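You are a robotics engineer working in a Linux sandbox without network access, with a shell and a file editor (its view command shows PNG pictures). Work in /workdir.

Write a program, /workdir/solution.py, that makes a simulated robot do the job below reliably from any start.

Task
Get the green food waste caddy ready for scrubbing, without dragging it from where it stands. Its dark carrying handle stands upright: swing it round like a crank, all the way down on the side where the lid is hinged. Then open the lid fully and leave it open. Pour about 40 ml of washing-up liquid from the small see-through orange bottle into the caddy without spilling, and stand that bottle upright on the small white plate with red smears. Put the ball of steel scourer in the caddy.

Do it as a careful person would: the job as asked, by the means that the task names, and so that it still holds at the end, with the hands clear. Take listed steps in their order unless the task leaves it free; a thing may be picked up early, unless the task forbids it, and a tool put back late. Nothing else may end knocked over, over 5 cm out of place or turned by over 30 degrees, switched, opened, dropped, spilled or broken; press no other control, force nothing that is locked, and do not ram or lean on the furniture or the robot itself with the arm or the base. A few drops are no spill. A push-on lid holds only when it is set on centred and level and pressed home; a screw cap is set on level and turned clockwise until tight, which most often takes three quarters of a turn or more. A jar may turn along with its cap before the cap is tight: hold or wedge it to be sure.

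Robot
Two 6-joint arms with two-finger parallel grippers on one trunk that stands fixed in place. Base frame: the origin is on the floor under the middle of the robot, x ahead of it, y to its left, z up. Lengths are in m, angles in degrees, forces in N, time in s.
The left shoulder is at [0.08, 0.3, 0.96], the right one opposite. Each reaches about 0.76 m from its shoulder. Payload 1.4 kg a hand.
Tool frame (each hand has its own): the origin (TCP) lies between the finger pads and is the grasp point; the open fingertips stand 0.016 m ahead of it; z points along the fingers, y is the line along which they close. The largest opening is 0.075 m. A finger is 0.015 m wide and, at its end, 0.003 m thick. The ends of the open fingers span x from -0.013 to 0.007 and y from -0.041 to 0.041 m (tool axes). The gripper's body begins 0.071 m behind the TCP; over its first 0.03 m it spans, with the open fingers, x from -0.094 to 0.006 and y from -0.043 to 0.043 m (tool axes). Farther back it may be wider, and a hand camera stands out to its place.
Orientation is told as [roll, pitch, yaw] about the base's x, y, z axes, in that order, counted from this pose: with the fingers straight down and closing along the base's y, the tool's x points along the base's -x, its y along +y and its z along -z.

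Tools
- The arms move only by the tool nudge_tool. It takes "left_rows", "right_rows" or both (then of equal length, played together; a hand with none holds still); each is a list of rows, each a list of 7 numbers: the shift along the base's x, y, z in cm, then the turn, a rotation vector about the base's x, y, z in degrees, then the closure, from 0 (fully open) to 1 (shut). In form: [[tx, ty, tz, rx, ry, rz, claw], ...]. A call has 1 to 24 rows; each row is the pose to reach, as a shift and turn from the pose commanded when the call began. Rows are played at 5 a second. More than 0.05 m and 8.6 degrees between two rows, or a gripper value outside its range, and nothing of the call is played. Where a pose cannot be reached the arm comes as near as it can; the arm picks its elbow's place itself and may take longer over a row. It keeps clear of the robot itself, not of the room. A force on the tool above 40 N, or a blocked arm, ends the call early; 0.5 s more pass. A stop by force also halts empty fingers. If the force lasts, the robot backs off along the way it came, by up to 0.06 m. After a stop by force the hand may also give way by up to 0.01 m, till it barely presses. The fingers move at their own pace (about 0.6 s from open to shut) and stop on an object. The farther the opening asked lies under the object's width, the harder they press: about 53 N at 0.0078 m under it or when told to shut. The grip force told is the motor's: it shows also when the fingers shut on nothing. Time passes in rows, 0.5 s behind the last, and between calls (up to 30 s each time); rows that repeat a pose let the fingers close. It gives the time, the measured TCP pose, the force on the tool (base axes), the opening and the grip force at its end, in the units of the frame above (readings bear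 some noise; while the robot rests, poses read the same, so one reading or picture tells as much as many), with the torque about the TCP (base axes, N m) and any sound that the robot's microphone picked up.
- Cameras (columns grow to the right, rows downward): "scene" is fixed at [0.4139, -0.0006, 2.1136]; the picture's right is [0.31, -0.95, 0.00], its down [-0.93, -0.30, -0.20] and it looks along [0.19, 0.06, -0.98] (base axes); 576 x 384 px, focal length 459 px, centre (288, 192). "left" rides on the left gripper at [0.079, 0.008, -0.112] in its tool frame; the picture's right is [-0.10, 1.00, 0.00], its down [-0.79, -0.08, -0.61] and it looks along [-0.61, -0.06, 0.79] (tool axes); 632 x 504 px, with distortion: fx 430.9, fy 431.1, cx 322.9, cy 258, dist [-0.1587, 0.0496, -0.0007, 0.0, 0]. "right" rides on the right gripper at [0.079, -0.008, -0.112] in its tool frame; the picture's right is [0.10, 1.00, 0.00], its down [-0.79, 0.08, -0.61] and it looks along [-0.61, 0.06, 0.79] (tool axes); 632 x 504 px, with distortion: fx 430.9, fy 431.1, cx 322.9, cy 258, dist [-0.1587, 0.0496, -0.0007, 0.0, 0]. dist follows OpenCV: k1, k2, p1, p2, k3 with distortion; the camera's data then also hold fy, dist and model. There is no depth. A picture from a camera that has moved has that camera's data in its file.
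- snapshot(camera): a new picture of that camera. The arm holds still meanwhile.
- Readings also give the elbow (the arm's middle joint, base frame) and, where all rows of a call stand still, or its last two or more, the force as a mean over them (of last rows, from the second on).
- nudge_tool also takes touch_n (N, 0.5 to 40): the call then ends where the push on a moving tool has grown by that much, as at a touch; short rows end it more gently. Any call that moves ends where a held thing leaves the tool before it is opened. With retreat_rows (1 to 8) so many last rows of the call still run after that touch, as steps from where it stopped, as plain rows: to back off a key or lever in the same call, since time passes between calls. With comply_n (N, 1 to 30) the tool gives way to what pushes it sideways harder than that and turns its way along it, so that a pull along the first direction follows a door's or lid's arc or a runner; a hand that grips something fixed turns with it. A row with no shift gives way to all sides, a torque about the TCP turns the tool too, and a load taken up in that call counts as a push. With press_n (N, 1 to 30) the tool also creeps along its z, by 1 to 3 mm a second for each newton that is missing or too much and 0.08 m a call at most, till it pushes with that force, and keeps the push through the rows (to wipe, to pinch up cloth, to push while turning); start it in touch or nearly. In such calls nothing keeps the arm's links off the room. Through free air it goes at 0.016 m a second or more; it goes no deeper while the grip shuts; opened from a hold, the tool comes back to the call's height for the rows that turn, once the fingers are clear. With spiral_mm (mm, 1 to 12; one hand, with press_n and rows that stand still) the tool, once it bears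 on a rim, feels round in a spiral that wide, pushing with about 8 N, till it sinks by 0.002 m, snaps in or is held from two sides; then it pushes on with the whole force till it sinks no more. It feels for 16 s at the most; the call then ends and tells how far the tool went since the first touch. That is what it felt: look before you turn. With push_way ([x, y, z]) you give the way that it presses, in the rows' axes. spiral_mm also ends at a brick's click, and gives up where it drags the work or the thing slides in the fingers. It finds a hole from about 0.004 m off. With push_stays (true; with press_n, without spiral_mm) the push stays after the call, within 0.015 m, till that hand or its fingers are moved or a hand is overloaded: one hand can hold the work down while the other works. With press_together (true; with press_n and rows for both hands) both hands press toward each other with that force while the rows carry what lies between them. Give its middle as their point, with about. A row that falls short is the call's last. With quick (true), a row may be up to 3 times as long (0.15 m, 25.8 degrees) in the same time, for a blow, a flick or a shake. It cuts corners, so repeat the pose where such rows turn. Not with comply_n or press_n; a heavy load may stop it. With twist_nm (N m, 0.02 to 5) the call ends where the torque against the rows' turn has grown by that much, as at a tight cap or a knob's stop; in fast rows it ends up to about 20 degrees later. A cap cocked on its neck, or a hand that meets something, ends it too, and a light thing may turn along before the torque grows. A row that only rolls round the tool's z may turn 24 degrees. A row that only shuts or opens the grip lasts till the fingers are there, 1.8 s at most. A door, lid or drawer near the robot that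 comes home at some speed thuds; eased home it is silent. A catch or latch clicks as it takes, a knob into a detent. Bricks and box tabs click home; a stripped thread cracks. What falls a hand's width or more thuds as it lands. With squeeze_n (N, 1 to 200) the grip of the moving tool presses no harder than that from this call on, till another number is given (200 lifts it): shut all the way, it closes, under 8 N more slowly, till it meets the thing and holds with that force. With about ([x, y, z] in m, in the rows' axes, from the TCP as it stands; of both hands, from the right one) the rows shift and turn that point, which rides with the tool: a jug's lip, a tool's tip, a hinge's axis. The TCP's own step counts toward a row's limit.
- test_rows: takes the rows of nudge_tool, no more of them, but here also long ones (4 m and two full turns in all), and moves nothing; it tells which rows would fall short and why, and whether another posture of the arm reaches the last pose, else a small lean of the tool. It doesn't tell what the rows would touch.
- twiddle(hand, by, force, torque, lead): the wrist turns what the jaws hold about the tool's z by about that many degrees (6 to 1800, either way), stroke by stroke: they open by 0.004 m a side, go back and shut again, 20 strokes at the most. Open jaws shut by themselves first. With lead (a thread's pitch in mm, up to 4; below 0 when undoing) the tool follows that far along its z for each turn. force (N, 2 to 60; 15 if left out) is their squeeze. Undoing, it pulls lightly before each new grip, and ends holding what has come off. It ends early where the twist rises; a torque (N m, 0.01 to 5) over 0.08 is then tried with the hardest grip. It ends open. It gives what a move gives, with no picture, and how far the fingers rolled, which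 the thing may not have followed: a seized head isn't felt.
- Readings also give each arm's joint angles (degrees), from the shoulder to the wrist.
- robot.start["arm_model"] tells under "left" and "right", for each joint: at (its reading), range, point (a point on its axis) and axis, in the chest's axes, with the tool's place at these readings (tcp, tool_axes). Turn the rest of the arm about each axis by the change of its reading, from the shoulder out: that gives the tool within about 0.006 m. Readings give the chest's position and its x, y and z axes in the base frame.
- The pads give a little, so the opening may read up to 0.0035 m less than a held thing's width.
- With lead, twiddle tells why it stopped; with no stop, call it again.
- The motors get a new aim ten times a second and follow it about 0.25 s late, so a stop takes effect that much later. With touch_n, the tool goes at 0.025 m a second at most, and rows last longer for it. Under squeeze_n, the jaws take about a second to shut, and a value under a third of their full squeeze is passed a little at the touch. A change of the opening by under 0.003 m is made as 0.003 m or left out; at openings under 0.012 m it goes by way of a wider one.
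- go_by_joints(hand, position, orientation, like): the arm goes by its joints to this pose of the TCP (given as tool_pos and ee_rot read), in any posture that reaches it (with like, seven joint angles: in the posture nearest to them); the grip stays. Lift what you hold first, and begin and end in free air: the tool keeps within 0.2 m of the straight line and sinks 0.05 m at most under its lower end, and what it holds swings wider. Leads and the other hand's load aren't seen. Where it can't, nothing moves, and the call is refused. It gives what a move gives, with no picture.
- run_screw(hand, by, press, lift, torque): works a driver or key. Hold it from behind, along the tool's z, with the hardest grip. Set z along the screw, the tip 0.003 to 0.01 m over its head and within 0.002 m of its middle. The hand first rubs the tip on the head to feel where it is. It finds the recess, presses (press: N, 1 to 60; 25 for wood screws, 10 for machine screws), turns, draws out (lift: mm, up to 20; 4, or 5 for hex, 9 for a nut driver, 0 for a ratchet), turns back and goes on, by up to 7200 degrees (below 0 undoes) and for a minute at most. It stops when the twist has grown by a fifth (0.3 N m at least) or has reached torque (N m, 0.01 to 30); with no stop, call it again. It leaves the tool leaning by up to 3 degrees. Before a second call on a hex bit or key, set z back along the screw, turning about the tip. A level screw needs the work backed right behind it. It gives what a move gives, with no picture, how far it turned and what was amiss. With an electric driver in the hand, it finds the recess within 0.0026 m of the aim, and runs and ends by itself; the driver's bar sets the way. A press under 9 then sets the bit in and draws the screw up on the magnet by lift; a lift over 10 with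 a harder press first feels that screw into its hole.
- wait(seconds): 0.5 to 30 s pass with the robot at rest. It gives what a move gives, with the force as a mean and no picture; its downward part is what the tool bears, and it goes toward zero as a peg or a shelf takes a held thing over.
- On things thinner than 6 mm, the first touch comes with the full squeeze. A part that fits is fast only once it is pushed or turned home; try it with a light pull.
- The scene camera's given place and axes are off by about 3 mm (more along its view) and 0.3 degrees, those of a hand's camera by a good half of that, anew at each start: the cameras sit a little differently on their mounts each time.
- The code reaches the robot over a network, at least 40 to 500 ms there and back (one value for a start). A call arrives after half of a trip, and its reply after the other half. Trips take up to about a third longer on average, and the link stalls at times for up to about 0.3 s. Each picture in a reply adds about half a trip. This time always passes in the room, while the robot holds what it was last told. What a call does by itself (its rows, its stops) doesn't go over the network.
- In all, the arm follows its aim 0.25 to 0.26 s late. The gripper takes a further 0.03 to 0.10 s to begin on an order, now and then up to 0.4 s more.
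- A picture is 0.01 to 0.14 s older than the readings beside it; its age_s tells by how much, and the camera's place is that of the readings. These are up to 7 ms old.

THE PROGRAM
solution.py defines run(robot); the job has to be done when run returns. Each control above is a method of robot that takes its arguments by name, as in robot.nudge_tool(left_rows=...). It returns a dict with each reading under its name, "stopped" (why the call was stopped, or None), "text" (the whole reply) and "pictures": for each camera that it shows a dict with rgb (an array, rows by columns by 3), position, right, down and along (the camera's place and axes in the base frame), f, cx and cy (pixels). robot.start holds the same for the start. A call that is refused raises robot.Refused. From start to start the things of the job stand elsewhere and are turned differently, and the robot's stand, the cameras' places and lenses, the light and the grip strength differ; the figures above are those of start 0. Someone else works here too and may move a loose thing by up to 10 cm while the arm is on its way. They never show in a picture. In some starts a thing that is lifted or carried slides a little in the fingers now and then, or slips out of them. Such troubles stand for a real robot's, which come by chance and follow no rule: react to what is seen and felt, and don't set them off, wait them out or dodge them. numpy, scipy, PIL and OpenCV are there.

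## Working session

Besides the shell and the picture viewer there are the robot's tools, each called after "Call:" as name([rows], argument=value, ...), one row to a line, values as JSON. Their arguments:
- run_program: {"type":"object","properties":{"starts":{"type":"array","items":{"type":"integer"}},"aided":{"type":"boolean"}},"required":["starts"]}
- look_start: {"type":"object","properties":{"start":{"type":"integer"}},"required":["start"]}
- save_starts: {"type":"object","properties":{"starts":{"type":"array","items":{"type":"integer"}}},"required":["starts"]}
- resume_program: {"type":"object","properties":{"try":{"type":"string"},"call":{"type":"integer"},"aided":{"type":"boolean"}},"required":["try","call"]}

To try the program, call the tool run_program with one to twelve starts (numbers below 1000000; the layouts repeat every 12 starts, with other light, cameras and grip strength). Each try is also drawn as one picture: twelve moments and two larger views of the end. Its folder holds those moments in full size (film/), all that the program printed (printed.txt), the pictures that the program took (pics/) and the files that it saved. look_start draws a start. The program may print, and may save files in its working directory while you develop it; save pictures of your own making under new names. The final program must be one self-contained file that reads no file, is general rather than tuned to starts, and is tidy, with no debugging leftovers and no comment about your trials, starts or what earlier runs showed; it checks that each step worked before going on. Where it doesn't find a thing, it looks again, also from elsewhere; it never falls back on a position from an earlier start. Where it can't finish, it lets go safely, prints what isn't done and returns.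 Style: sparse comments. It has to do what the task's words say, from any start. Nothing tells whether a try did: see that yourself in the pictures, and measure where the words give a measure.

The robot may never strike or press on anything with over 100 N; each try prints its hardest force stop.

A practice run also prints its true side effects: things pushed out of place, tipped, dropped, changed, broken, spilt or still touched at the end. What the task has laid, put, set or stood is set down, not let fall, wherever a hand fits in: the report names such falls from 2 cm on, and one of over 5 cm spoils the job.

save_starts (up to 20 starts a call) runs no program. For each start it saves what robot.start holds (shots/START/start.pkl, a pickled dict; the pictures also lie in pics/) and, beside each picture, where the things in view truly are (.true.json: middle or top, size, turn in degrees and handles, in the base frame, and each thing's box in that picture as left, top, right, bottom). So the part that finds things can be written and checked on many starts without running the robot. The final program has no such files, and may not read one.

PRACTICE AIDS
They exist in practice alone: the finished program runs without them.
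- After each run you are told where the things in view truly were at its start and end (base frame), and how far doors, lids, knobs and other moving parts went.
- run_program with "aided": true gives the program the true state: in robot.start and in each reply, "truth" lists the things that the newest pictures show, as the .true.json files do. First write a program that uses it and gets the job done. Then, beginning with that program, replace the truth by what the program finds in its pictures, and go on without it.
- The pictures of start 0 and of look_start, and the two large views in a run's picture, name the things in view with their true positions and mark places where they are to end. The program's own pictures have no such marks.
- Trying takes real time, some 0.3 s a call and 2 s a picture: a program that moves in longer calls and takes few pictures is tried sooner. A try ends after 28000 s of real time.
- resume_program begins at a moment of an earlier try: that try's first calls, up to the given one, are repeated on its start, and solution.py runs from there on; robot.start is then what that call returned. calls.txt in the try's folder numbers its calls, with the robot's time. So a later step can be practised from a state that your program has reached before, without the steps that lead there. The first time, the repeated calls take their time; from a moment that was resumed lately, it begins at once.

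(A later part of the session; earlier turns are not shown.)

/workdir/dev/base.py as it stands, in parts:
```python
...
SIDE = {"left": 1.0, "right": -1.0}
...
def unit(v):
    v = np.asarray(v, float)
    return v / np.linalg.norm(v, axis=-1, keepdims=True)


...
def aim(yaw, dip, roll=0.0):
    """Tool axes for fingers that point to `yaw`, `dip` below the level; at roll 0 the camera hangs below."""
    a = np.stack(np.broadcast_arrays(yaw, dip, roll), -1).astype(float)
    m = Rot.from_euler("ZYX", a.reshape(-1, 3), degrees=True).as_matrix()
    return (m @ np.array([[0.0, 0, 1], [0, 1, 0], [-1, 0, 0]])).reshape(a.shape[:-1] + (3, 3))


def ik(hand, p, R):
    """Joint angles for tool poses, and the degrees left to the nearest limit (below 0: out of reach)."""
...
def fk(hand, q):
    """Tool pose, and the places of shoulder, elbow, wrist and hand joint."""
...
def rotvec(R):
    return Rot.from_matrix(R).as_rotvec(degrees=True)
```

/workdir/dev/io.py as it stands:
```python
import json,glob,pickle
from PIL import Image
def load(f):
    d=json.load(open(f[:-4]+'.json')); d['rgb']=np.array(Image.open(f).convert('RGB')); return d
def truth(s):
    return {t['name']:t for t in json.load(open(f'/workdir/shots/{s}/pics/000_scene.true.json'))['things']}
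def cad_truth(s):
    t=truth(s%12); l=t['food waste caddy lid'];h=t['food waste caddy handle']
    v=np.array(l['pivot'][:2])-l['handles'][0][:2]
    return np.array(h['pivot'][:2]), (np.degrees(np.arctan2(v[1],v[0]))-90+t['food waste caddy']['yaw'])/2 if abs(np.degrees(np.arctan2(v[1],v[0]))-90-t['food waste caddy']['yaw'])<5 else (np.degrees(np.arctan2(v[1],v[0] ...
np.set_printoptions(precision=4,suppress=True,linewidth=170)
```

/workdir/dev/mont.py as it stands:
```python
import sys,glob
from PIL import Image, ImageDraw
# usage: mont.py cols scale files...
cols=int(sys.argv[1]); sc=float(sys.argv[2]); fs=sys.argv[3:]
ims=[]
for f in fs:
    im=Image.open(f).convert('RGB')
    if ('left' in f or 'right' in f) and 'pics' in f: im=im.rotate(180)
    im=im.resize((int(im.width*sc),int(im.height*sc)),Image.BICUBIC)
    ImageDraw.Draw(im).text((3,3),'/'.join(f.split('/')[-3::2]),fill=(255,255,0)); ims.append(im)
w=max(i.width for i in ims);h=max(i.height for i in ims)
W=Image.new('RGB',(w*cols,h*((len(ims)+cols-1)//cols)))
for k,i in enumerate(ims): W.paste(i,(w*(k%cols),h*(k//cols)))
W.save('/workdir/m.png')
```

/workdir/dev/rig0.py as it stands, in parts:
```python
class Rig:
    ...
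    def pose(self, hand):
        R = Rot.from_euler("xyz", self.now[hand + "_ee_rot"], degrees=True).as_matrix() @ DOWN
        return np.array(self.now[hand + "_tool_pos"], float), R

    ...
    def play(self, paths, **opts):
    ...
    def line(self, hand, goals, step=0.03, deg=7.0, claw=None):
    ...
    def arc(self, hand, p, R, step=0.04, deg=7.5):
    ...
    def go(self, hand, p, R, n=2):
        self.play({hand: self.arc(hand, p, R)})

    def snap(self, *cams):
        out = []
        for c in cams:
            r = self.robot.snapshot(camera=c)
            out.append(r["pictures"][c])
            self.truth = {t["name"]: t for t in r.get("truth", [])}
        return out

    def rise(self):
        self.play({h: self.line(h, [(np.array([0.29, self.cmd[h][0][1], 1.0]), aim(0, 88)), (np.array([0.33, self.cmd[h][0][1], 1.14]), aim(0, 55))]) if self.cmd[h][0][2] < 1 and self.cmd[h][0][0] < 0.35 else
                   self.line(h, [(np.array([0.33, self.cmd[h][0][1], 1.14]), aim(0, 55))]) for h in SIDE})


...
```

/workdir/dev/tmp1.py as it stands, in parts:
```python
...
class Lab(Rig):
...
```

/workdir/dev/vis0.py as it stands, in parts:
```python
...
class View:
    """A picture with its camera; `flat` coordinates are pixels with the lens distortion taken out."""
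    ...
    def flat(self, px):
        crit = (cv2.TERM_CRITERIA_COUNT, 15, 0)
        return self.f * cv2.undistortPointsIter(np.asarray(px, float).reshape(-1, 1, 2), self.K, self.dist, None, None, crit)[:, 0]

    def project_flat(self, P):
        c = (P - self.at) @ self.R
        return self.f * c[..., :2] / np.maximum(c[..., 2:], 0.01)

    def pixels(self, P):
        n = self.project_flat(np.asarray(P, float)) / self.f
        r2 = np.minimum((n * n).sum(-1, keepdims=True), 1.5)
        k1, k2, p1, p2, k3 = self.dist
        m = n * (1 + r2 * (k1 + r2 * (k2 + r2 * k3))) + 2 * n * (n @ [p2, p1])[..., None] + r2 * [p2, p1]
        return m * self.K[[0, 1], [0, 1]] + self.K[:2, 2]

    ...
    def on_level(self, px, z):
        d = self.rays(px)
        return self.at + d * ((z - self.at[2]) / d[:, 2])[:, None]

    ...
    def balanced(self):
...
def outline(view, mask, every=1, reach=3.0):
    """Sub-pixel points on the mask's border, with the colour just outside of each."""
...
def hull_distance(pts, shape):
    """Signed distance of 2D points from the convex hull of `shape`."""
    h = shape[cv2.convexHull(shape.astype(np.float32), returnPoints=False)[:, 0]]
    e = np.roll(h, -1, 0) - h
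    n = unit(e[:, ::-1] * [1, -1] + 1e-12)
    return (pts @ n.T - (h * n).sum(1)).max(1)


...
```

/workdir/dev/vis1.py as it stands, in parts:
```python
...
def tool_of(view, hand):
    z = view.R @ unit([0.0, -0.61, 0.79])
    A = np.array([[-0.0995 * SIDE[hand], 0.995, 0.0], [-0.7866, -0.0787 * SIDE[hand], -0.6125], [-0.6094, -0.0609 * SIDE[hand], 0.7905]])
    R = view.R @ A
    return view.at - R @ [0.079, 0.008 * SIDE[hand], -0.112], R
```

View /workdir/m.png

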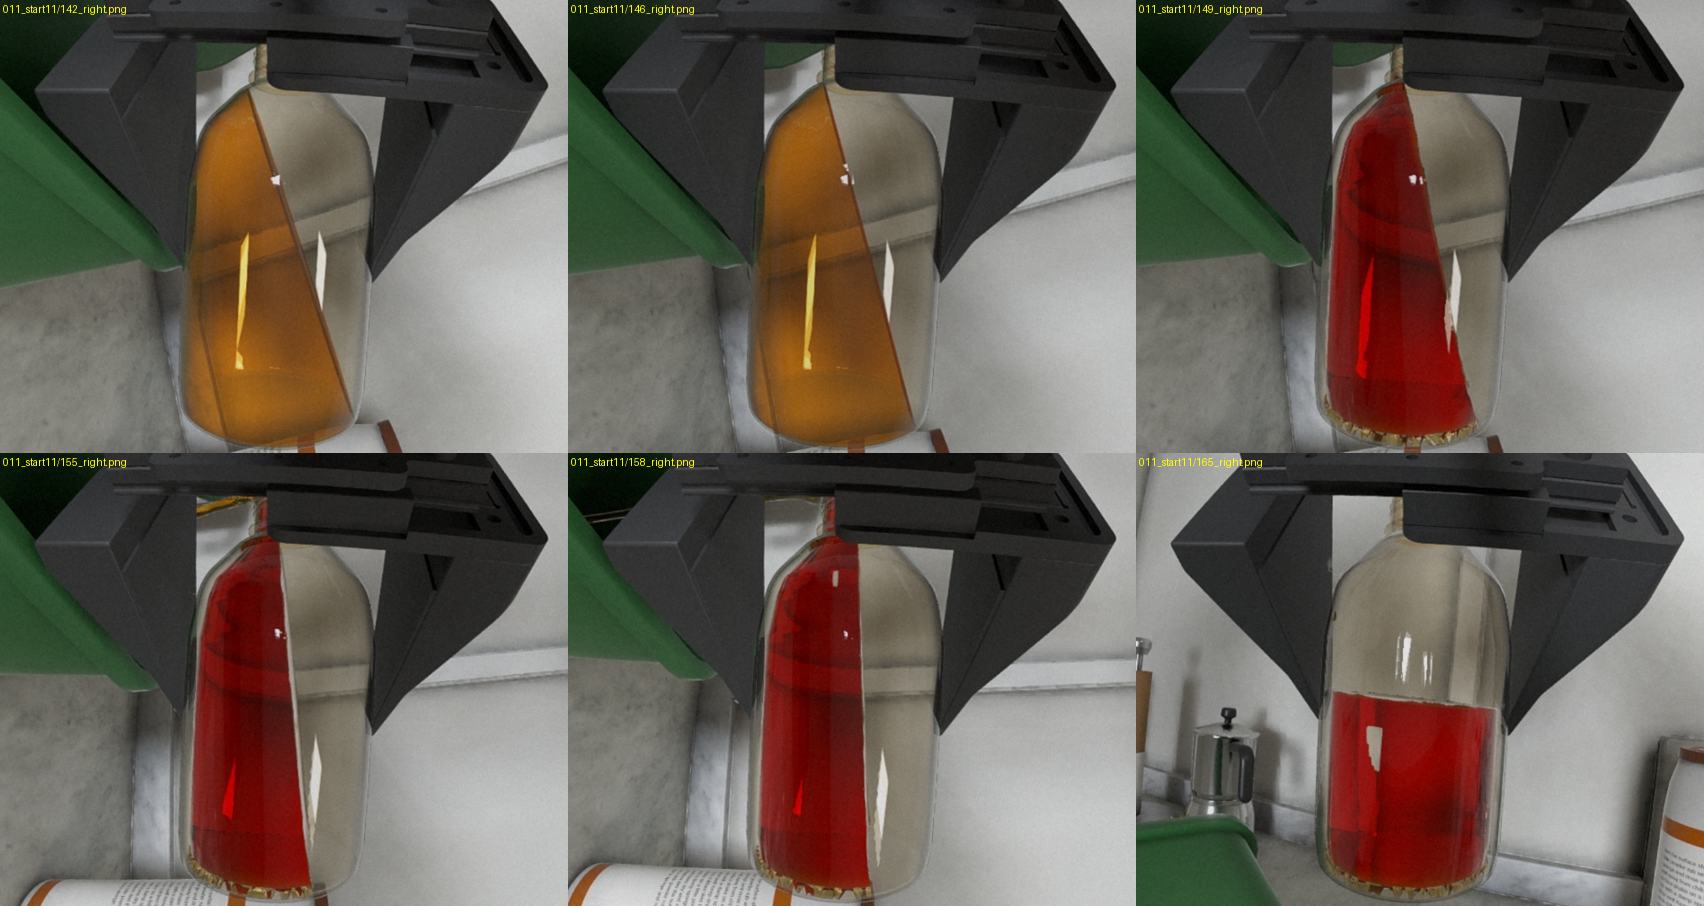

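View /workdir/runs/011_start11/film.png

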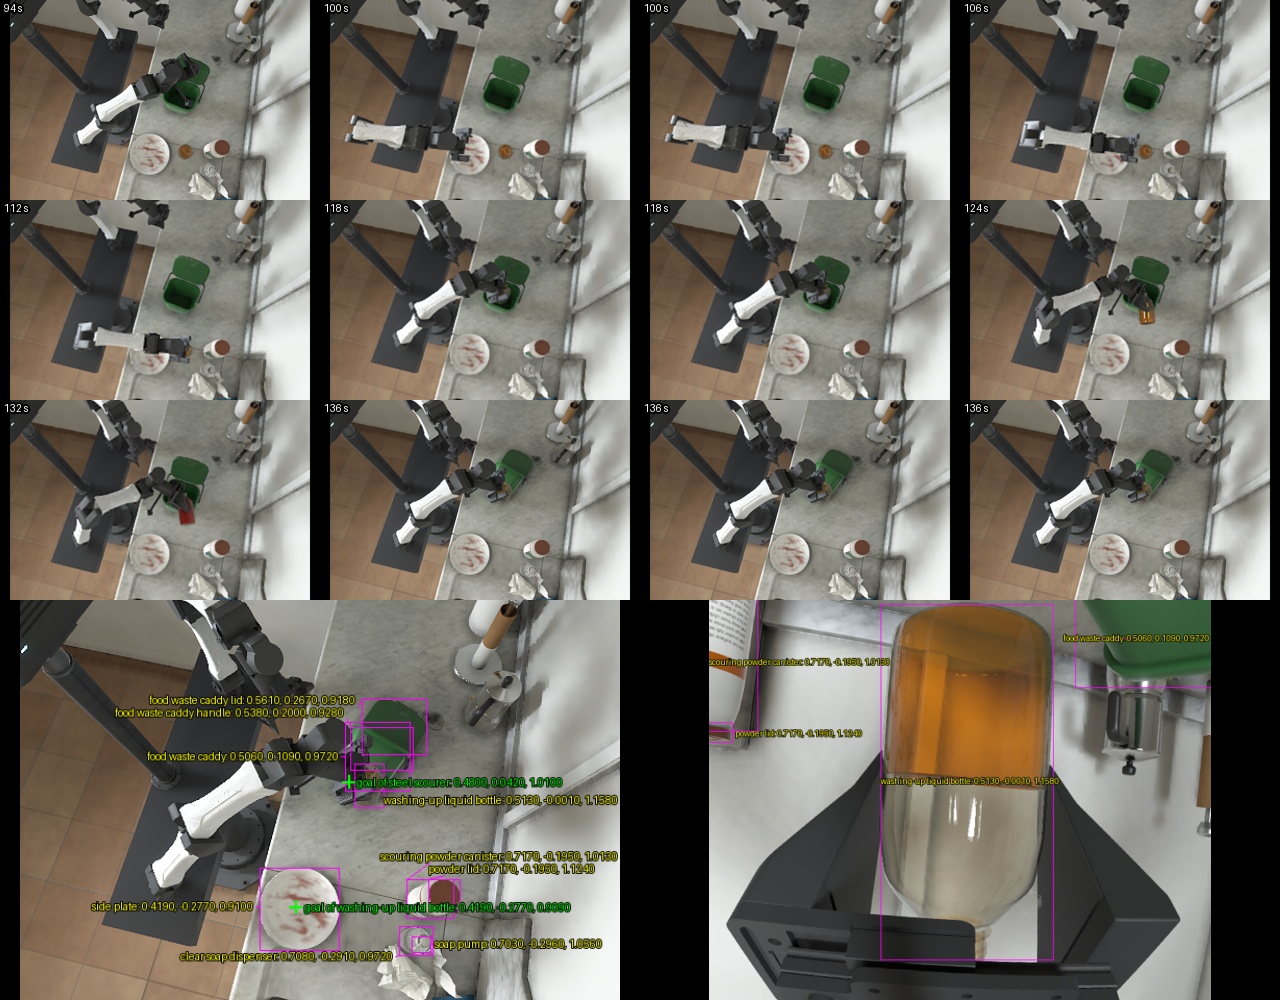

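```bash
cd /workdir
cat > dev/e7.py <<'E'


def run(robot):
    np.set_printoptions(suppress=True)
    g = Lab(robot)
    h = "right"
    g.claw["left"] = 0.0
    p, R = g.pose(h)
    g.play({h: g.line(h, [(p + [-0.04, -0.12, 0.03], R)])})
    g.go(h, [0.33, -0.33, 1.14], aim(0, 55))
    h = "left"
    def goto(p, R, step=0.02):
        for k in range(2):
            g.play({h: g.line(h, [(g.cmd[h][0] + p - g.pose(h)[0], R)], step=step)})
    s = np.array([0.492, 0.201, 0.912])
    R = aim(-12, 60)
    g.go(h, s + [-0.08, 0.03, 0.14], R); g.snap(h)
    goto(s + [-0.03, 0.01, 0.06], R); g.snap(h)
    goto(s + [0, 0, 0.008], R); g.snap(h)
    g.play({h: [(*g.cmd[h], 1.0)] * 3}, squeeze_n=15)
    print(g.now["left_finger_gap"], g.now["left_gripper_force"]); g.snap(h)
    goto(s + [-0.08, 0.03, 0.1], R); g.snap(h)
    g.go(h, [0.33, 0.15, 1.14], aim(-30, 55))
    g.go(h, [0.36, 0.0, 1.14], aim(-30, 55))
    R = aim(-25, 48)
    goto(np.array([0.505, 0.005, 1.10]), R); g.snap(h)
    goto(np.array([0.515, 0.005, 1.065]), R); g.snap(h)
    print(g.now["left_finger_gap"])
    g.play({h: [(*g.cmd[h], 0.0)] * 3}); print(g.now.get("heard")); g.snap(h)
    goto(np.array([0.48, 0.005, 1.12]), R); g.snap(h)
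    g.go(h, [0.36, 0.0, 1.14], aim(-30, 55))
    g.go(h, [0.33, 0.3, 1.14], aim(0, 55)); g.snap("scene")
E
cat dev/base.py dev/vis0.py dev/vis1.py dev/shape0.py dev/rig0.py dev/tmp1.py dev/e7.py > solution.py
```

```text
(no output)
```

Call:
resume_program(try="006_start11", call=86, aided=true)

```text
start 11: the program ran to its end; ended at 128 s after 31 calls; force stops 0; side effects: none; picture: runs/012_start11/film.png
truly, at the start (base frame, m): food waste caddy handle middle [0.513, 0.016, 1.105], turned to 0.0 degrees (shut -94.0, open 94.0); food waste caddy lid middle [0.512, 0.015, 1.065], turned to -0.0 degrees (shut 0.0, open 108.0); washing-up liquid bottle middle [0.587, -0.231, 0.969], turned -161.0 degrees; food waste caddy middle [0.512, 0.016, 0.979], turned -6.0 degrees; side plate middle [0.419, -0.277, 0.91], turned 176.0 degrees; steel scourer middle [0.492, 0.201, 0.912], turned 137.0 degrees
truly, at the end (base frame, m): food waste caddy handle middle [0.522, 0.093, 1.025], turned to -94.0 degrees (shut -94.0, open 94.0); food waste caddy lid middle [0.525, 0.115, 1.126], turned to 108.0 degrees (shut 0.0, open 108.0); washing-up liquid bottle middle [0.587, -0.231, 0.969], turned -161.0 degrees; food waste caddy middle [0.509, 0.019, 0.979], turned -10.0 degrees; side plate middle [0.419, -0.277, 0.91], turned 176.0 degrees; steel scourer middle [0.507, 0.021, 0.916], turned 51.0 degrees; soap pump middle [0.703, -0.296, 1.056], slid to -0.0 (shut 0.0, open 0.009); powder lid middle [0.717, -0.195, 1.124], turned -18.0 degrees; clear soap dispenser middle [0.708, -0.291, 0.972], turned -70.0 degrees; crumpled paper towel middle [0.701, -0.367, 0.918], its own corners [[0.655, -0.313, 0.9], [0.757, -0.404, 0.892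], [0.775, -0.369, 0.9], [0.665, -0.304, 0.902]], 55% lying open; scouring powder canister middle [0.717, -0.195, 1.013], turned -18.0 degrees
truly, parts that move: food waste caddy handle turns from -94 (shut) to 94 (open) degrees: 0 at the start, -94 to 0 on the way, -94 at the end; food waste caddy lid turns from 0 (shut) to 108 (open) degrees: -0 at the start, -0 to 108 on the way, 108 at the end; soap pump slides from 0 (shut) to 9 (open) mm: -0 at the start, -0 to -0 on the way, -0 at the end
0.0513 14.8
STOP None ["left hand out of reach, approached as far as the arm can: row 7 (row 7: the arm can't take that pose from this posture; short by 0.01 m and 1.0 degrees)"]
STOP None ["left hand out of reach, approached as far as the arm can: row 2 (row 2: the arm can't take that pose from this posture; short by 0.016 m and 1.0 degrees)"]
0.0513
thud
STOP None ["left hand out of reach, approached as far as the arm can: row 4 (row 4: the arm can't take that pose from this posture; short by 0.009 m and 0.0 degrees)"]
STOP None ["left hand out of reach, approached as far as the arm can: row 1 (row 1: the arm can't take that pose from this posture; short by 0.006 m and 0.0 degrees)"]
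```

```bash
cd /workdir; P=runs/012_start11/pics; python dev/mont.py 4 0.62 $P/*_left.png $P/*scene.png
```

```text
(no output)
```

View /workdir/m.png

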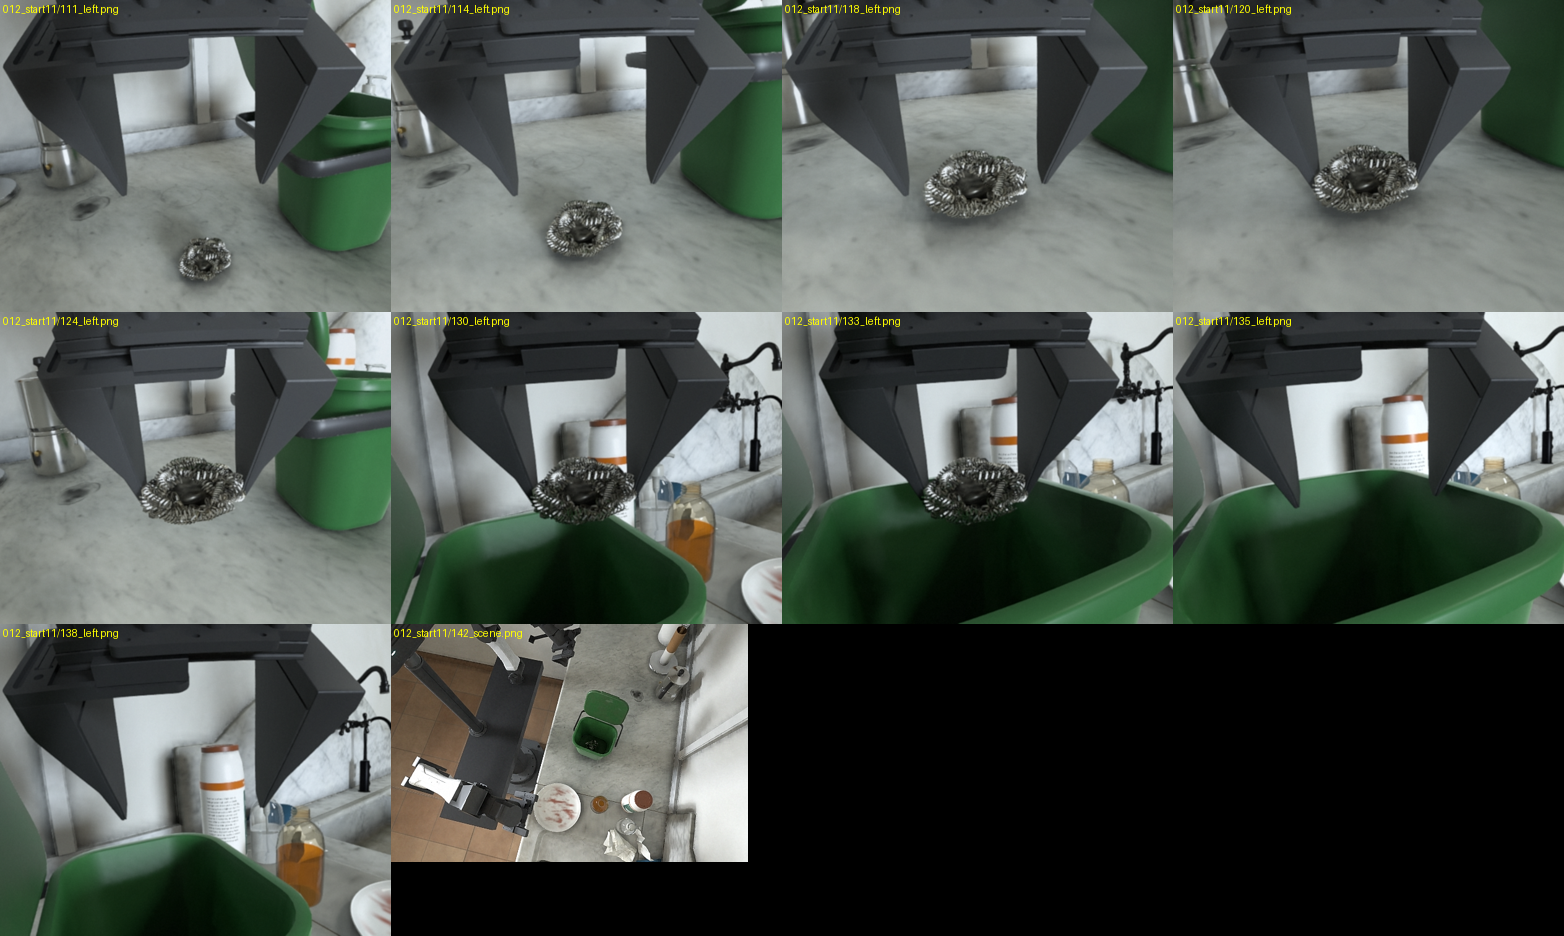

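```bash
cd /workdir
python dev/mont.py 4 0.8 $(for s in 0 1 2 3 4 5 6 7 8 9 10 11; do echo shots/$s/pics/000_scene.png; done)
```

```text
(no output)
```

View /workdir/m.png

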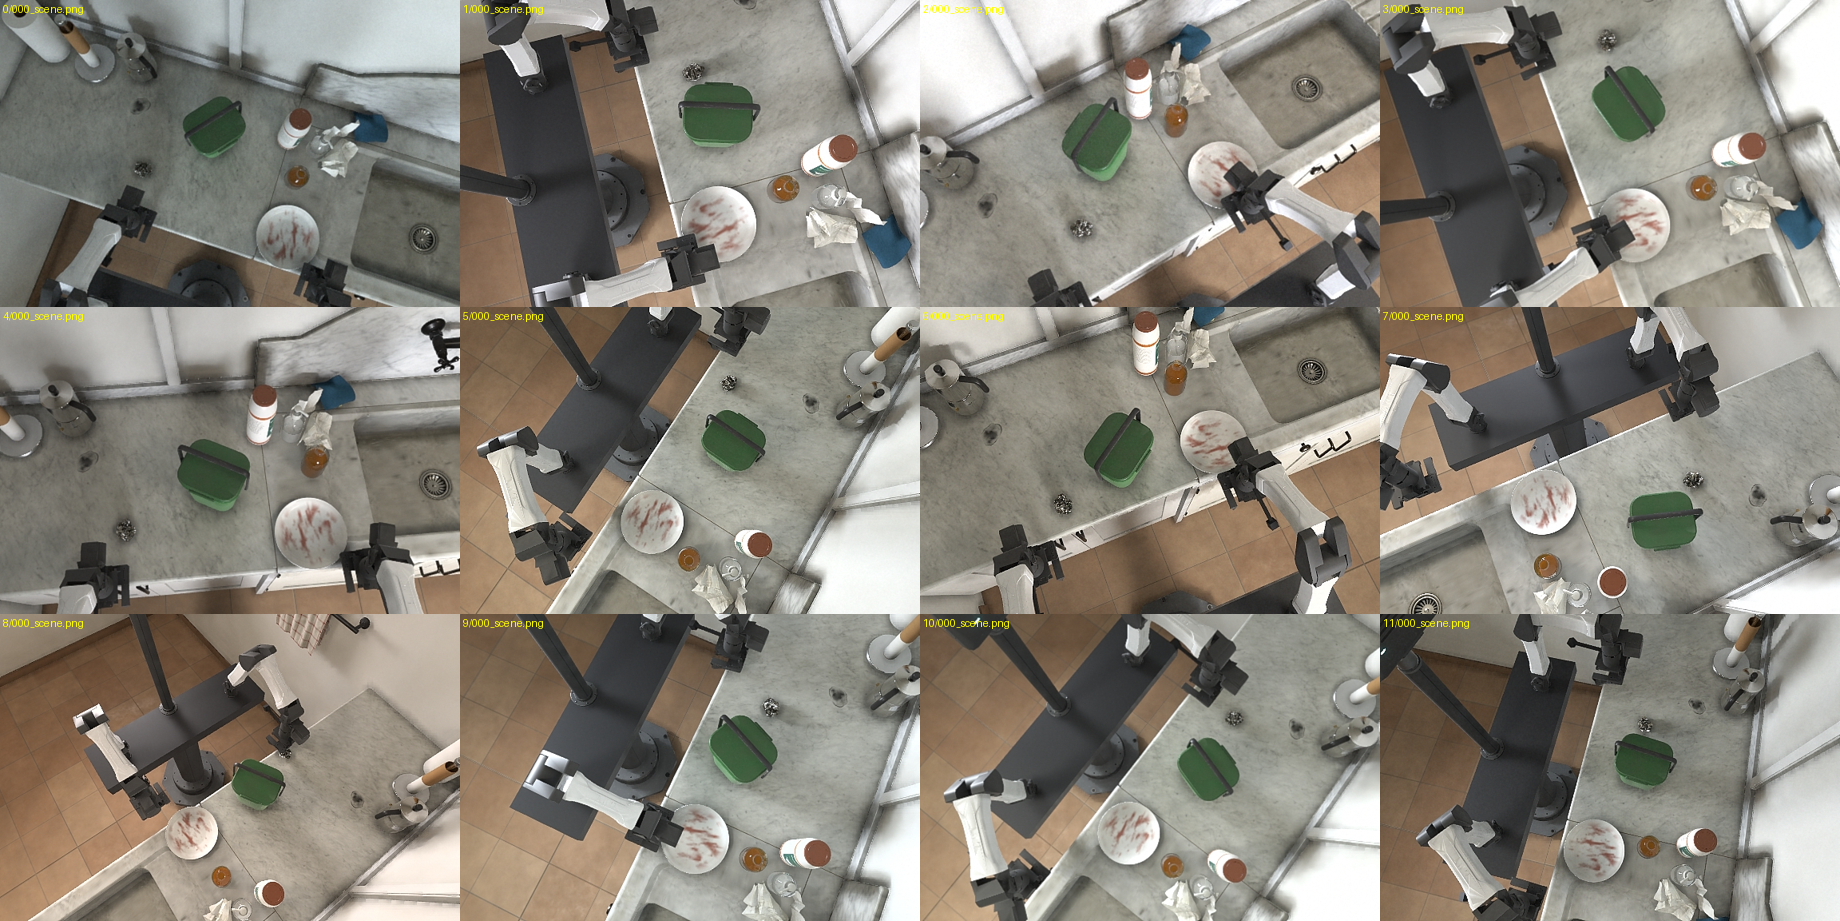

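```bash
cd /workdir; cat > t.py <<'E'
exec(open('dev/base.py').read()+open('dev/vis0.py').read()+open('dev/io.py').read())
for s in range(12):
    v=View(load(f'shots/{s}/pics/000_scene.png')); T=truth(s)
    c=T.get('scouring powder canister',{}).get('centre'); o,y=cad_truth(s)
    print(s,v.at.round(2),round(v.f),'can',c,'rel: caddy',None if c is None else ((o-c[:2]).round(2),(np.array(T['washing-up liquid bottle']['centre'])-c)[:2].round(2),(np.array(T['side plate']['centre'])-c)[:2].round(2)), [k for k in T if 'caddy' not in k])
v=View(load('shots/8/pics/000_scene.png')); print(v.on_level(np.array([[460,95.],[575,190]]),.9))
v=View(load('shots/7/pics/000_scene.png')); print(v.on_level(np.array([[(1815-1380)/.8,(352-307)/.8]]),.9))
for p,d in (((.22,.3,1.12),55),((.2,.3,1.1),60),((.2,.3,1.15),45),((.25,.3,1.15),50),((.18,.3,1.12),50)):
    q,r=ik('left',np.array(p),aim(0,d)); print(p,d,q.round(0),r.round(0),fk('left',q)[2].round(2).tolist())
E
python t.py
```

```text
0 [ 0.41 -0.    2.11] 459 can None rel: caddy None ['washing-up liquid bottle', 'side plate', 'steel scourer', 'right pan cupboard door', 'crumpled paper towel']
1 [ 0.4  -0.22  2.05] 528 can None rel: caddy None ['washing-up liquid bottle', 'side plate', 'steel scourer', 'left pan cupboard door', 'crumpled paper towel']
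2 [0.24 0.12 2.05] 528 can None rel: caddy None ['washing-up liquid bottle', 'side plate', 'steel scourer', 'left pan cupboard door']
3 [ 0.43 -0.11  2.07] 522 can None rel: caddy None ['washing-up liquid bottle', 'side plate', 'steel scourer', 'left pan cupboard door']
4 [ 0.21 -0.    2.06] 528 can None rel: caddy None ['washing-up liquid bottle', 'side plate', 'steel scourer', 'left pan cupboard door']
5 [ 0.54 -0.25  2.06] 444 can None rel: caddy None ['washing-up liquid bottle', 'side plate', 'steel scourer']
6 [0.28 0.06 2.05] 514 can None rel: caddy None ['washing-up liquid bottle', 'side plate', 'steel scourer', 'left pan cupboard door']
7 [ 0.72 -0.1   2.08] 484 can None rel: caddy None ['washing-up liquid bottle', 'side plate', 'steel scourer']
8 [ 0.79 -0.24  2.  ] 352 can None rel: caddy None ['washing-up liquid bottle', 'side plate', 'steel scourer', 'carafe', 'left pan cupboard door']
9 [ 0.49 -0.32  2.05] 477 can None rel: caddy None ['washing-up liquid bottle', 'side plate', 'steel scourer', 'left pan cupboard door', 'crumpled paper towel']
10 [ 0.46 -0.13  2.12] 457 can None rel: caddy None ['washing-up liquid bottle', 'side plate', 'steel scourer']
11 [ 0.49 -0.33  2.05] 424 can None rel: caddy None ['washing-up liquid bottle', 'side plate', 'steel scourer']
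[[0.4736 0.82   0.9   ]
 [0.982  0.8388 0.9   ]]
[[0.3138 0.8691 0.9   ]]
(0.22, 0.3, 1.12) 55 [ -0. -35.  98.  82.  90.  -0.] 6.0 [[0.08, 0.3, 0.96], [-0.07, 0.3, 1.18], [0.12, 0.3, 1.34], [0.16, 0.3, 1.28]]
(0.2, 0.3, 1.1) 60 [ -0. -37. 102.  85.  90.  -0.] 3.0 [[0.08, 0.3, 0.96], [-0.08, 0.3, 1.17], [0.12, 0.3, 1.33], [0.15, 0.3, 1.27]]
(0.2, 0.3, 1.15) 45 [ -0. -42.  95.  82.  90.  -0.] 6.0 [[0.08, 0.3, 0.96], [-0.1, 0.3, 1.16], [0.06, 0.3, 1.35], [0.11, 0.3, 1.3]]
(0.25, 0.3, 1.15) 50 [ -0. -30.  90.  80.  90.  -0.] 8.0 [[0.08, 0.3, 0.96], [-0.05, 0.3, 1.19], [0.13, 0.3, 1.36], [0.18, 0.3, 1.31]]
(0.18, 0.3, 1.12) 50 [ -0. -46. 101.  84.  90.  -0.] 4.0 [[0.08, 0.3, 0.96], [-0.11, 0.3, 1.14], [0.06, 0.3, 1.33], [0.11, 0.3, 1.28]]
```

```bash
cd /workdir; cat > dev/e8.py <<'E'


def run(robot):
    import time
    np.set_printoptions(suppress=True, linewidth=200)
    g = Lab(robot)
    g.rise()
    g.play({h: g.arc(h, [0.22, 0.3 * SIDE[h], 1.12], aim(0, 52)) for h in SIDE})
    g.snap("scene")
    rng = np.random.default_rng(1)
    bad = []
    for h in SIDE:
        p0, R0 = g.cmd[h]
        q0 = ik(h, p0, R0)[0]
        n = 0
        while n < 130:
            q = rng.uniform([-30, -40, 18, -87, 3, -117], [75, 110, 130, 87, 177, 117])
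            if n % 2:
                q[4] = rng.choice([rng.uniform(3, 25), rng.uniform(155, 177)])
            P, R, J = fk(h, np.linspace(q0, q, 25)[1:])
            if P[-1, 2] < 0.92 or P[-1, 0] < 0.25 or P[-1, 2] > 1.35 or abs(P[-1, 1]) > 0.55: continue
            if np.abs(ik(h, P, R)[0] - np.linspace(q0, q, 25)[1:]).max() > 0.1: continue
            n += 1
            rows = [[*map(float, 100 * (p - p0)), *map(float, rotvec(r @ R0.T)), 0.0] for p, r in zip(P, R)]
            try:
                r = robot.test_rows(**{h + "_rows": rows})
            except robot.Refused as e:
                print("refused", e); continue
            if n < 2: print(r["text"])
            if "short" in r["text"] and "no row" not in r["text"].lower():
                print(h, q.round(0), P[-1].round(2), r["text"][:260].replace("\n", " | "))
E
cat dev/base.py dev/vis0.py dev/vis1.py dev/shape0.py dev/rig0.py dev/tmp1.py dev/e8.py > solution.py
```

```text
(no output)
```

Call:
run_program(starts=[11])

```text
start 11: the program ran to its end; ended at 20 s after 263 calls; force stops 0; side effects: none; picture: runs/013_start11/film.png
truly, at the start (base frame, m): food waste caddy handle middle [0.513, 0.016, 1.105], turned to 0.0 degrees (shut -94.0, open 94.0); food waste caddy lid middle [0.512, 0.015, 1.065], turned to -0.0 degrees (shut 0.0, open 108.0); washing-up liquid bottle middle [0.587, -0.231, 0.969], turned -161.0 degrees; food waste caddy middle [0.512, 0.016, 0.979], turned -6.0 degrees; side plate middle [0.419, -0.277, 0.91], turned 176.0 degrees; steel scourer middle [0.492, 0.201, 0.912], turned 137.0 degrees
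truly, at the end (base frame, m): food waste caddy handle middle [0.513, 0.016, 1.105], turned to 0.0 degrees (shut -94.0, open 94.0); food waste caddy lid middle [0.512, 0.015, 1.065], turned to -0.0 degrees (shut 0.0, open 108.0); washing-up liquid bottle middle [0.587, -0.231, 0.969], turned -161.0 degrees; food waste caddy middle [0.512, 0.016, 0.979], turned -6.0 degrees; side plate middle [0.419, -0.277, 0.91], turned 176.0 degrees; steel scourer middle [0.492, 0.201, 0.912], turned 137.0 degrees
truly, parts that move: food waste caddy handle turns from -94 (shut) to 94 (open) degrees: 0 at the start, 0 to 0 on the way, 0 at the end; food waste caddy lid turns from 0 (shut) to 108 (open) degrees: -0 at the start, -0 to -0 on the way, -0 at the end; soap pump slides from 0 (shut) to 9 (open) mm: -0 at the start, -0 to -0 on the way, -0 at the end
every row is in reach
left [ 72.  61.  34.  28. 159.  92.] [ 0.39 -0.27  1.03] left hand would fall short: row 23, 24 (row 23: the arm would meet the other arm; short by 0.004 m and 1.0 degrees; no clear posture reaches the last pose from here; it does with the tool turned by [-1.0, -13.0, -7.0] degrees about the base axes)
every row is in reach
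right [  51.   86.   21.  -70.    7. -103.] [0.32 0.28 1.08] right hand would fall short: row 20 (row 20: the arm is stretched; short by 0.027 m and 252.0 degrees; another posture of the arm reaches the last pose)
right [ 13.  16. 112. -80.   6. -96.] [ 0.43 -0.05  1.2 ] right hand would fall short: row 23 (row 23: the arm can't take that pose from this posture; short by 0.009 m and 206.0 degrees; another posture of the arm reaches the last pose)
right [ 46.  20.  89. -84.  15. -71.] [0.26 0.12 1.32] right hand would fall short: row 22 (row 22: the arm is stretched; short by 0.016 m and 241.0 degrees; another posture of the arm reaches the last pose)
right [ 70.  65.  26. -15. 157. 103.] [0.42 0.29 1.19] right hand would fall short: row 24 (row 24: the arm would meet the other arm; short by 0.036 m and 8.0 degrees; no clear posture reaches the last pose from here; it does with the tool turned by [-1.0, -7.0, 13.0] degrees about the base axes)
```

```bash
cd /workdir
cat > t.py <<'E'
exec(open('dev/base.py').read()+open('dev/vis0.py').read()+open('dev/vis1.py').read()+open('dev/io.py').read())
ims=[]
for f in ['009_start11/pics/112_right','009_start11/pics/127_right','011_start11/pics/135_right','011_start11/pics/146_right','011_start11/pics/158_right','011_start11/pics/165_right']:
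    v=View(load(f'runs/{f}.png')); im=v.balanced(); r,g,b=np.moveaxis(im,2,0)
    s=np.clip((r-b)/(r+10),0,1)
    ims.append(np.vstack([np.dstack([s*255]*3)[::-1,::-1],v.rgb[::-1,::-1]])[:,150:480])
cv2.imwrite('m.png',np.hstack(ims)[...,::-1])
E
python t.py
```

```text
[ WARN:0@0.648] global loadsave.cpp:1063 imwrite_ Unsupported depth image for selected encoder is fallbacked to CV_8U.
```

View /workdir/m.png

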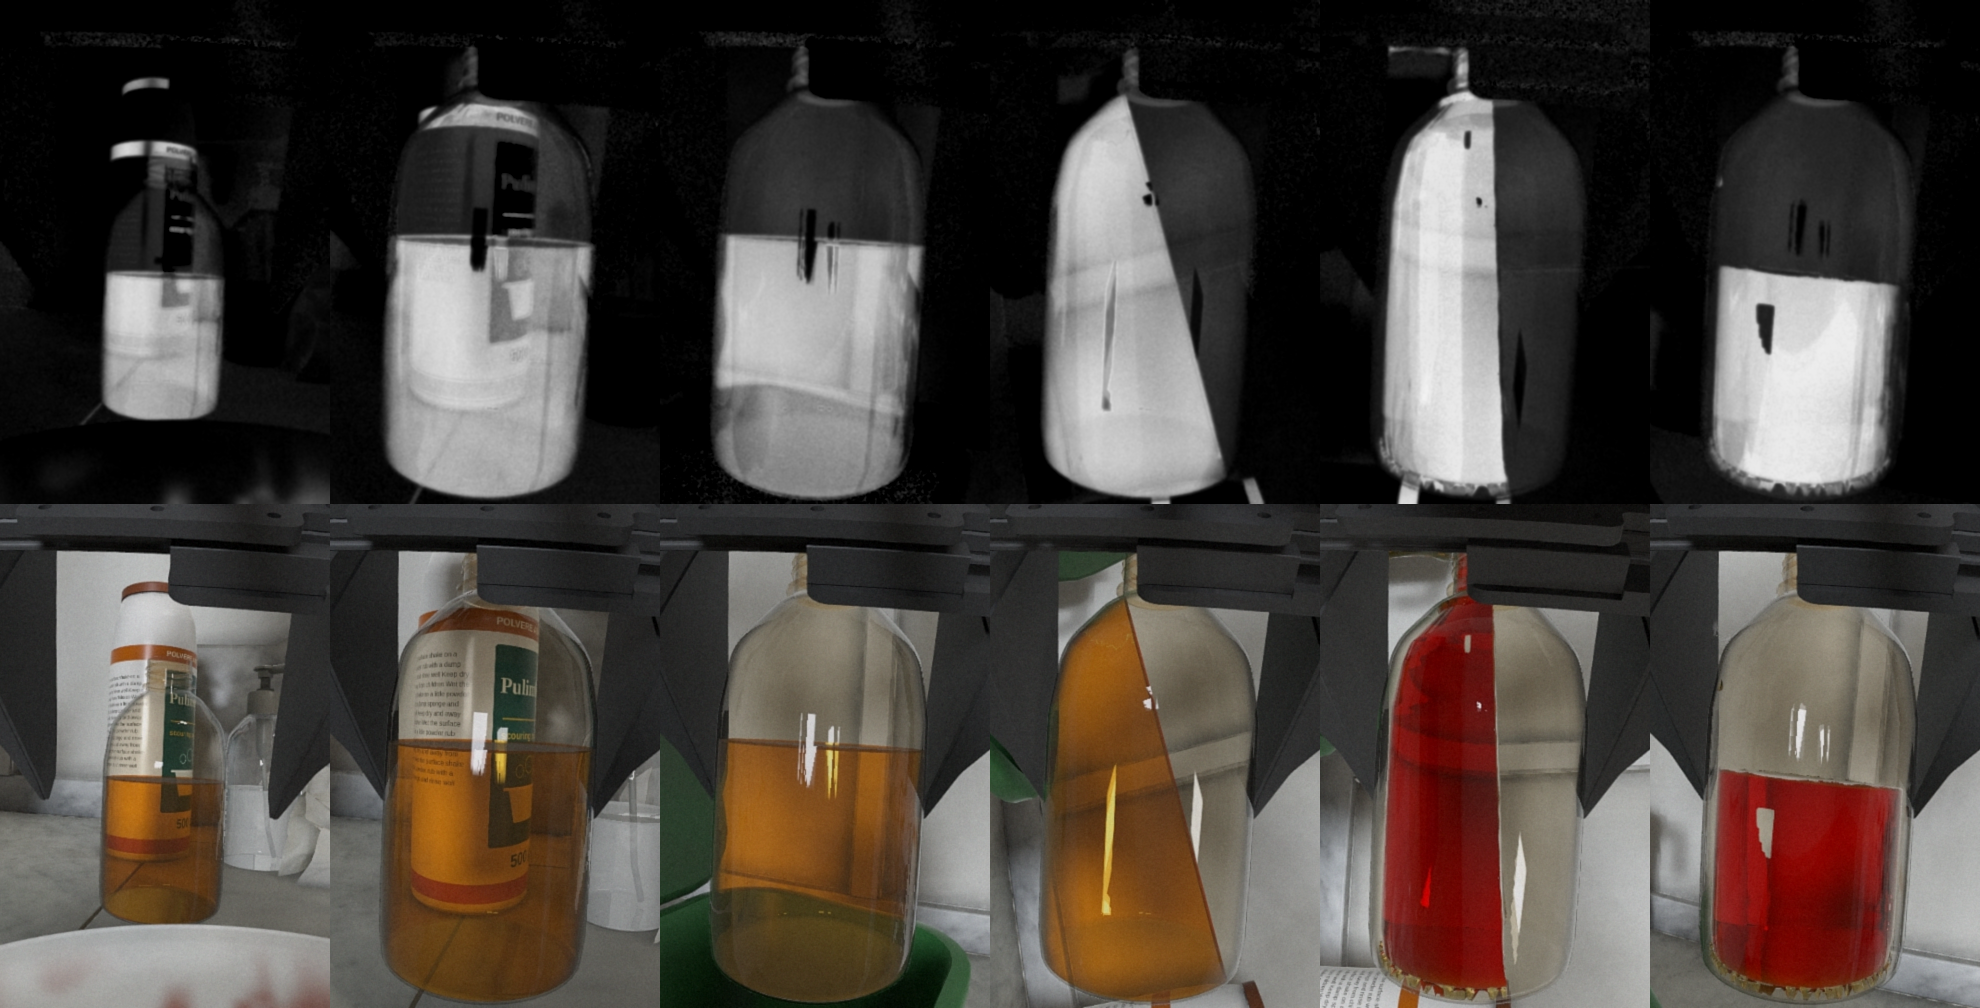

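```bash
cd /workdir; cat > dev/liq0.py <<'E'
def amber(view):
    r, g, b = np.moveaxis(view.img, 2, 0)
    return (r - b) / (r + 10)

def profile(k):
    r, z0, rb, zs, zn, a = k
    t = np.radians([0, 30, 60, 90]); u = np.linspace(0, 1, 8)[1:]
    return np.vstack([[0, z0], np.c_[r - rb + rb * np.sin(t), z0 + rb - rb * np.cos(t)], [r, zs], np.c_[r - (r - 0.01) * u ** a, zs + (zn - zs) * u]])

def lathe(prof, n=40):
    t = np.linspace(0, 2 * np.pi, n, endpoint=False)
    return np.stack([np.outer(np.cos(t), prof[:, 0]), np.outer(np.sin(t), prof[:, 0]), np.tile(prof[:, 1], (n, 1))], -1)

def liquid(G, n, level):
    d = G @ n - level
    a, b = d[:, :-1], d[:, 1:]
    cut = a * b < 0
    out = [G[d < 0], G[:, :-1][cut] + (a[cut] / (a[cut] - b[cut]))[:, None] * (G[:, 1:][cut] - G[:, :-1][cut])]
    G2, d2 = np.roll(G, 1, 0), np.roll(d, 1, 0)
    cut = d * d2 < 0
    return np.vstack(out + [G[cut] + (d[cut] / (d[cut] - d2[cut]))[:, None] * (G2[cut] - G[cut])])

def volume(prof, n, level):
    z = np.arange(prof[0, 1], prof[-1, 1], 0.0002) + 0.0001
    r = np.interp(z, prof[1:, 1], prof[1:, 0])
    c = np.clip((level - n[2] * z) / (np.hypot(n[0], n[1]) + 1e-6) / r, -1, 1)
    return float((r * r * (np.pi - np.arccos(c) + c * np.sqrt(1 - c * c))).sum() * 200)
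E
cat > t.py <<'E'
exec(open('dev/base.py').read()+open('dev/vis0.py').read()+open('dev/vis1.py').read()+open('dev/io.py').read()+open('dev/liq0.py').read())
fs=['009_start11/pics/127_right','011_start11/pics/135_right','011_start11/pics/139_right','011_start11/pics/142_right','011_start11/pics/146_right']+[f'011_start11/pics/{k}_right' for k in (149,152,155,158,162,165)]
D=[]
for f in fs:
    v=View(load(f'runs/{f}.png')); v.img=v.balanced(); p,R=tool_of(v,'right')
    m=(amber(v)>0.45).astype(np.uint8); m=cv2.morphologyEx(m,cv2.MORPH_OPEN,np.ones((5,5),np.uint8)); m=cv2.morphologyEx(m,cv2.MORPH_CLOSE,np.ones((15,15),np.uint8))
    n,lab,st,_=cv2.connectedComponentsWithStats(m); m=(lab==1+st[1:,4].argmax()).astype(np.uint8)
    px,_=outline(v,m,4,4.0); D.append((v,p,R,px,v.flat(px)))
B0=D[0][2].T   # bottle axes in tool
def model(d,pose,k,pl,shrink=0):
    v,p,R,px,fl=d
    B=R@Rot.from_rotvec(pose[3:]).as_matrix()@B0; o=p+R@(B0@[0,0,-.06]+pose[:3])
    n=B.T@unit([pl[0],pl[1],1]); prof=profile(k); lev=pl[2]+n[2]*0.06
    return liquid(lathe(prof),n,lev)@B.T+o,n,lev,prof
def res(x):
    pose,k=x[:6],np.r_[0.0323,0.002,x[6:10]]; out=[pose/[.005,.002,.005,.05,.05,.05]]
    for i,d in enumerate(D[:5]):
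        pl=x[10+3*i:13+3*i]; L=model(d,pose,k,pl)[0]
        out+=[hull_distance(d[4],d[0].project_flat(L)),pl[:2]/.05]
    return np.concatenate(out)
x0=np.r_[np.zeros(6),.005,.09,.12,2.,np.zeros(15)]
sc=np.r_[[.001]*3,[.01]*3,.001,.001,.001,.1,[.01,.01,.001]*5]
r=least_squares(res,x0,x_scale=sc,loss='soft_l1',f_scale=1.,diff_step=None); r=least_squares(res,r.x,x_scale=sc,loss='cauchy',f_scale=1.); x=r.x
print(x[:10],np.median(abs(r.fun)))
k=np.r_[0.0323,0.002,x[6:10]]; ims=[]
for i,d in enumerate(D):
    def rs(y): return np.r_[hull_distance(d[4],d[0].project_flat(model(d,x[:6],k,y)[0]))+y[3]*(i>4),y[:2]/.05,(y[3]-7)/2]
    y=least_squares(rs,[0,0,0,7],x_scale=[.01,.01,.001,1],loss='soft_l1').x; y=least_squares(rs,y,x_scale=[.01,.01,.001,1],loss='cauchy').x
    L,n,lev,prof=model(d,x[:6],k,y)
    print(fs[i],'tilt %.1f'%np.degrees(np.arccos(n[2])),'err',np.degrees(y[:2]).round(1),'V %.1f'%volume(prof,n,lev),'shrink %.1f'%y[3],'lip head mm %.1f'%(1000*(lev-(n[2]*.139-.01*np.hypot(*n[:2])))))
    im=d[0].rgb.astype(np.uint8).copy(); h=cv2.convexHull(d[0].pixels(L).astype(np.float32)); cv2.polylines(im,[np.round(h*16).astype(int)],True,(0,255,255),1,cv2.LINE_AA,4)
    for q in d[3]: cv2.circle(im,tuple(np.round(q).astype(int)),1,(0,255,0),-1)
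    ims.append(im[::-1,::-1][:,170:470])
cv2.imwrite('m.png',np.vstack([np.hstack(ims[:6]),np.hstack(ims[5:])])[...,::-1])
E
time python t.py
```

```text
[ 0.0004 -0.0017  0.0036 -0.0133 -0.0054  0.0069  0.      0.0881  0.1186  1.8396] 2.0483506721217566
009_start11/pics/127_right tilt 5.6 err [3.8 3.2] V 217.5 shrink 7.0 lip head mm -69.3
011_start11/pics/135_right tilt 4.5 err [1.6 2.1] V 220.5 shrink 7.0 lip head mm -68.7
011_start11/pics/139_right tilt 62.0 err [2.  2.4] V 218.0 shrink 7.0 lip head mm -23.0
011_start11/pics/142_right tilt 67.8 err [2.5 1.7] V 215.0 shrink 7.0 lip head mm -15.6
011_start11/pics/146_right tilt 70.3 err [1.1 1.7] V 218.0 shrink 7.0 lip head mm -11.7
011_start11/pics/149_right tilt 73.8 err [0.5 0.2] V 233.2 shrink 5.7 lip head mm -4.4
011_start11/pics/152_right tilt 77.2 err [1.  0.8] V 226.4 shrink 5.7 lip head mm -0.6
011_start11/pics/155_right tilt 79.9 err [2.3 2.1] V 206.9 shrink 5.5 lip head mm 0.5
011_start11/pics/158_right tilt 83.3 err [1.8 1.3] V 211.2 shrink 5.3 lip head mm 6.0
011_start11/pics/162_right tilt 83.3 err [3.3 2. ] V 182.4 shrink 5.7 lip head mm 1.9
011_start11/pics/165_right tilt 7.9 err [1.2 1.9] V 191.2 shrink 6.3 lip head mm -76.5
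real	0m2.597s
user	0m3.789s
sys	0m0.195s
```

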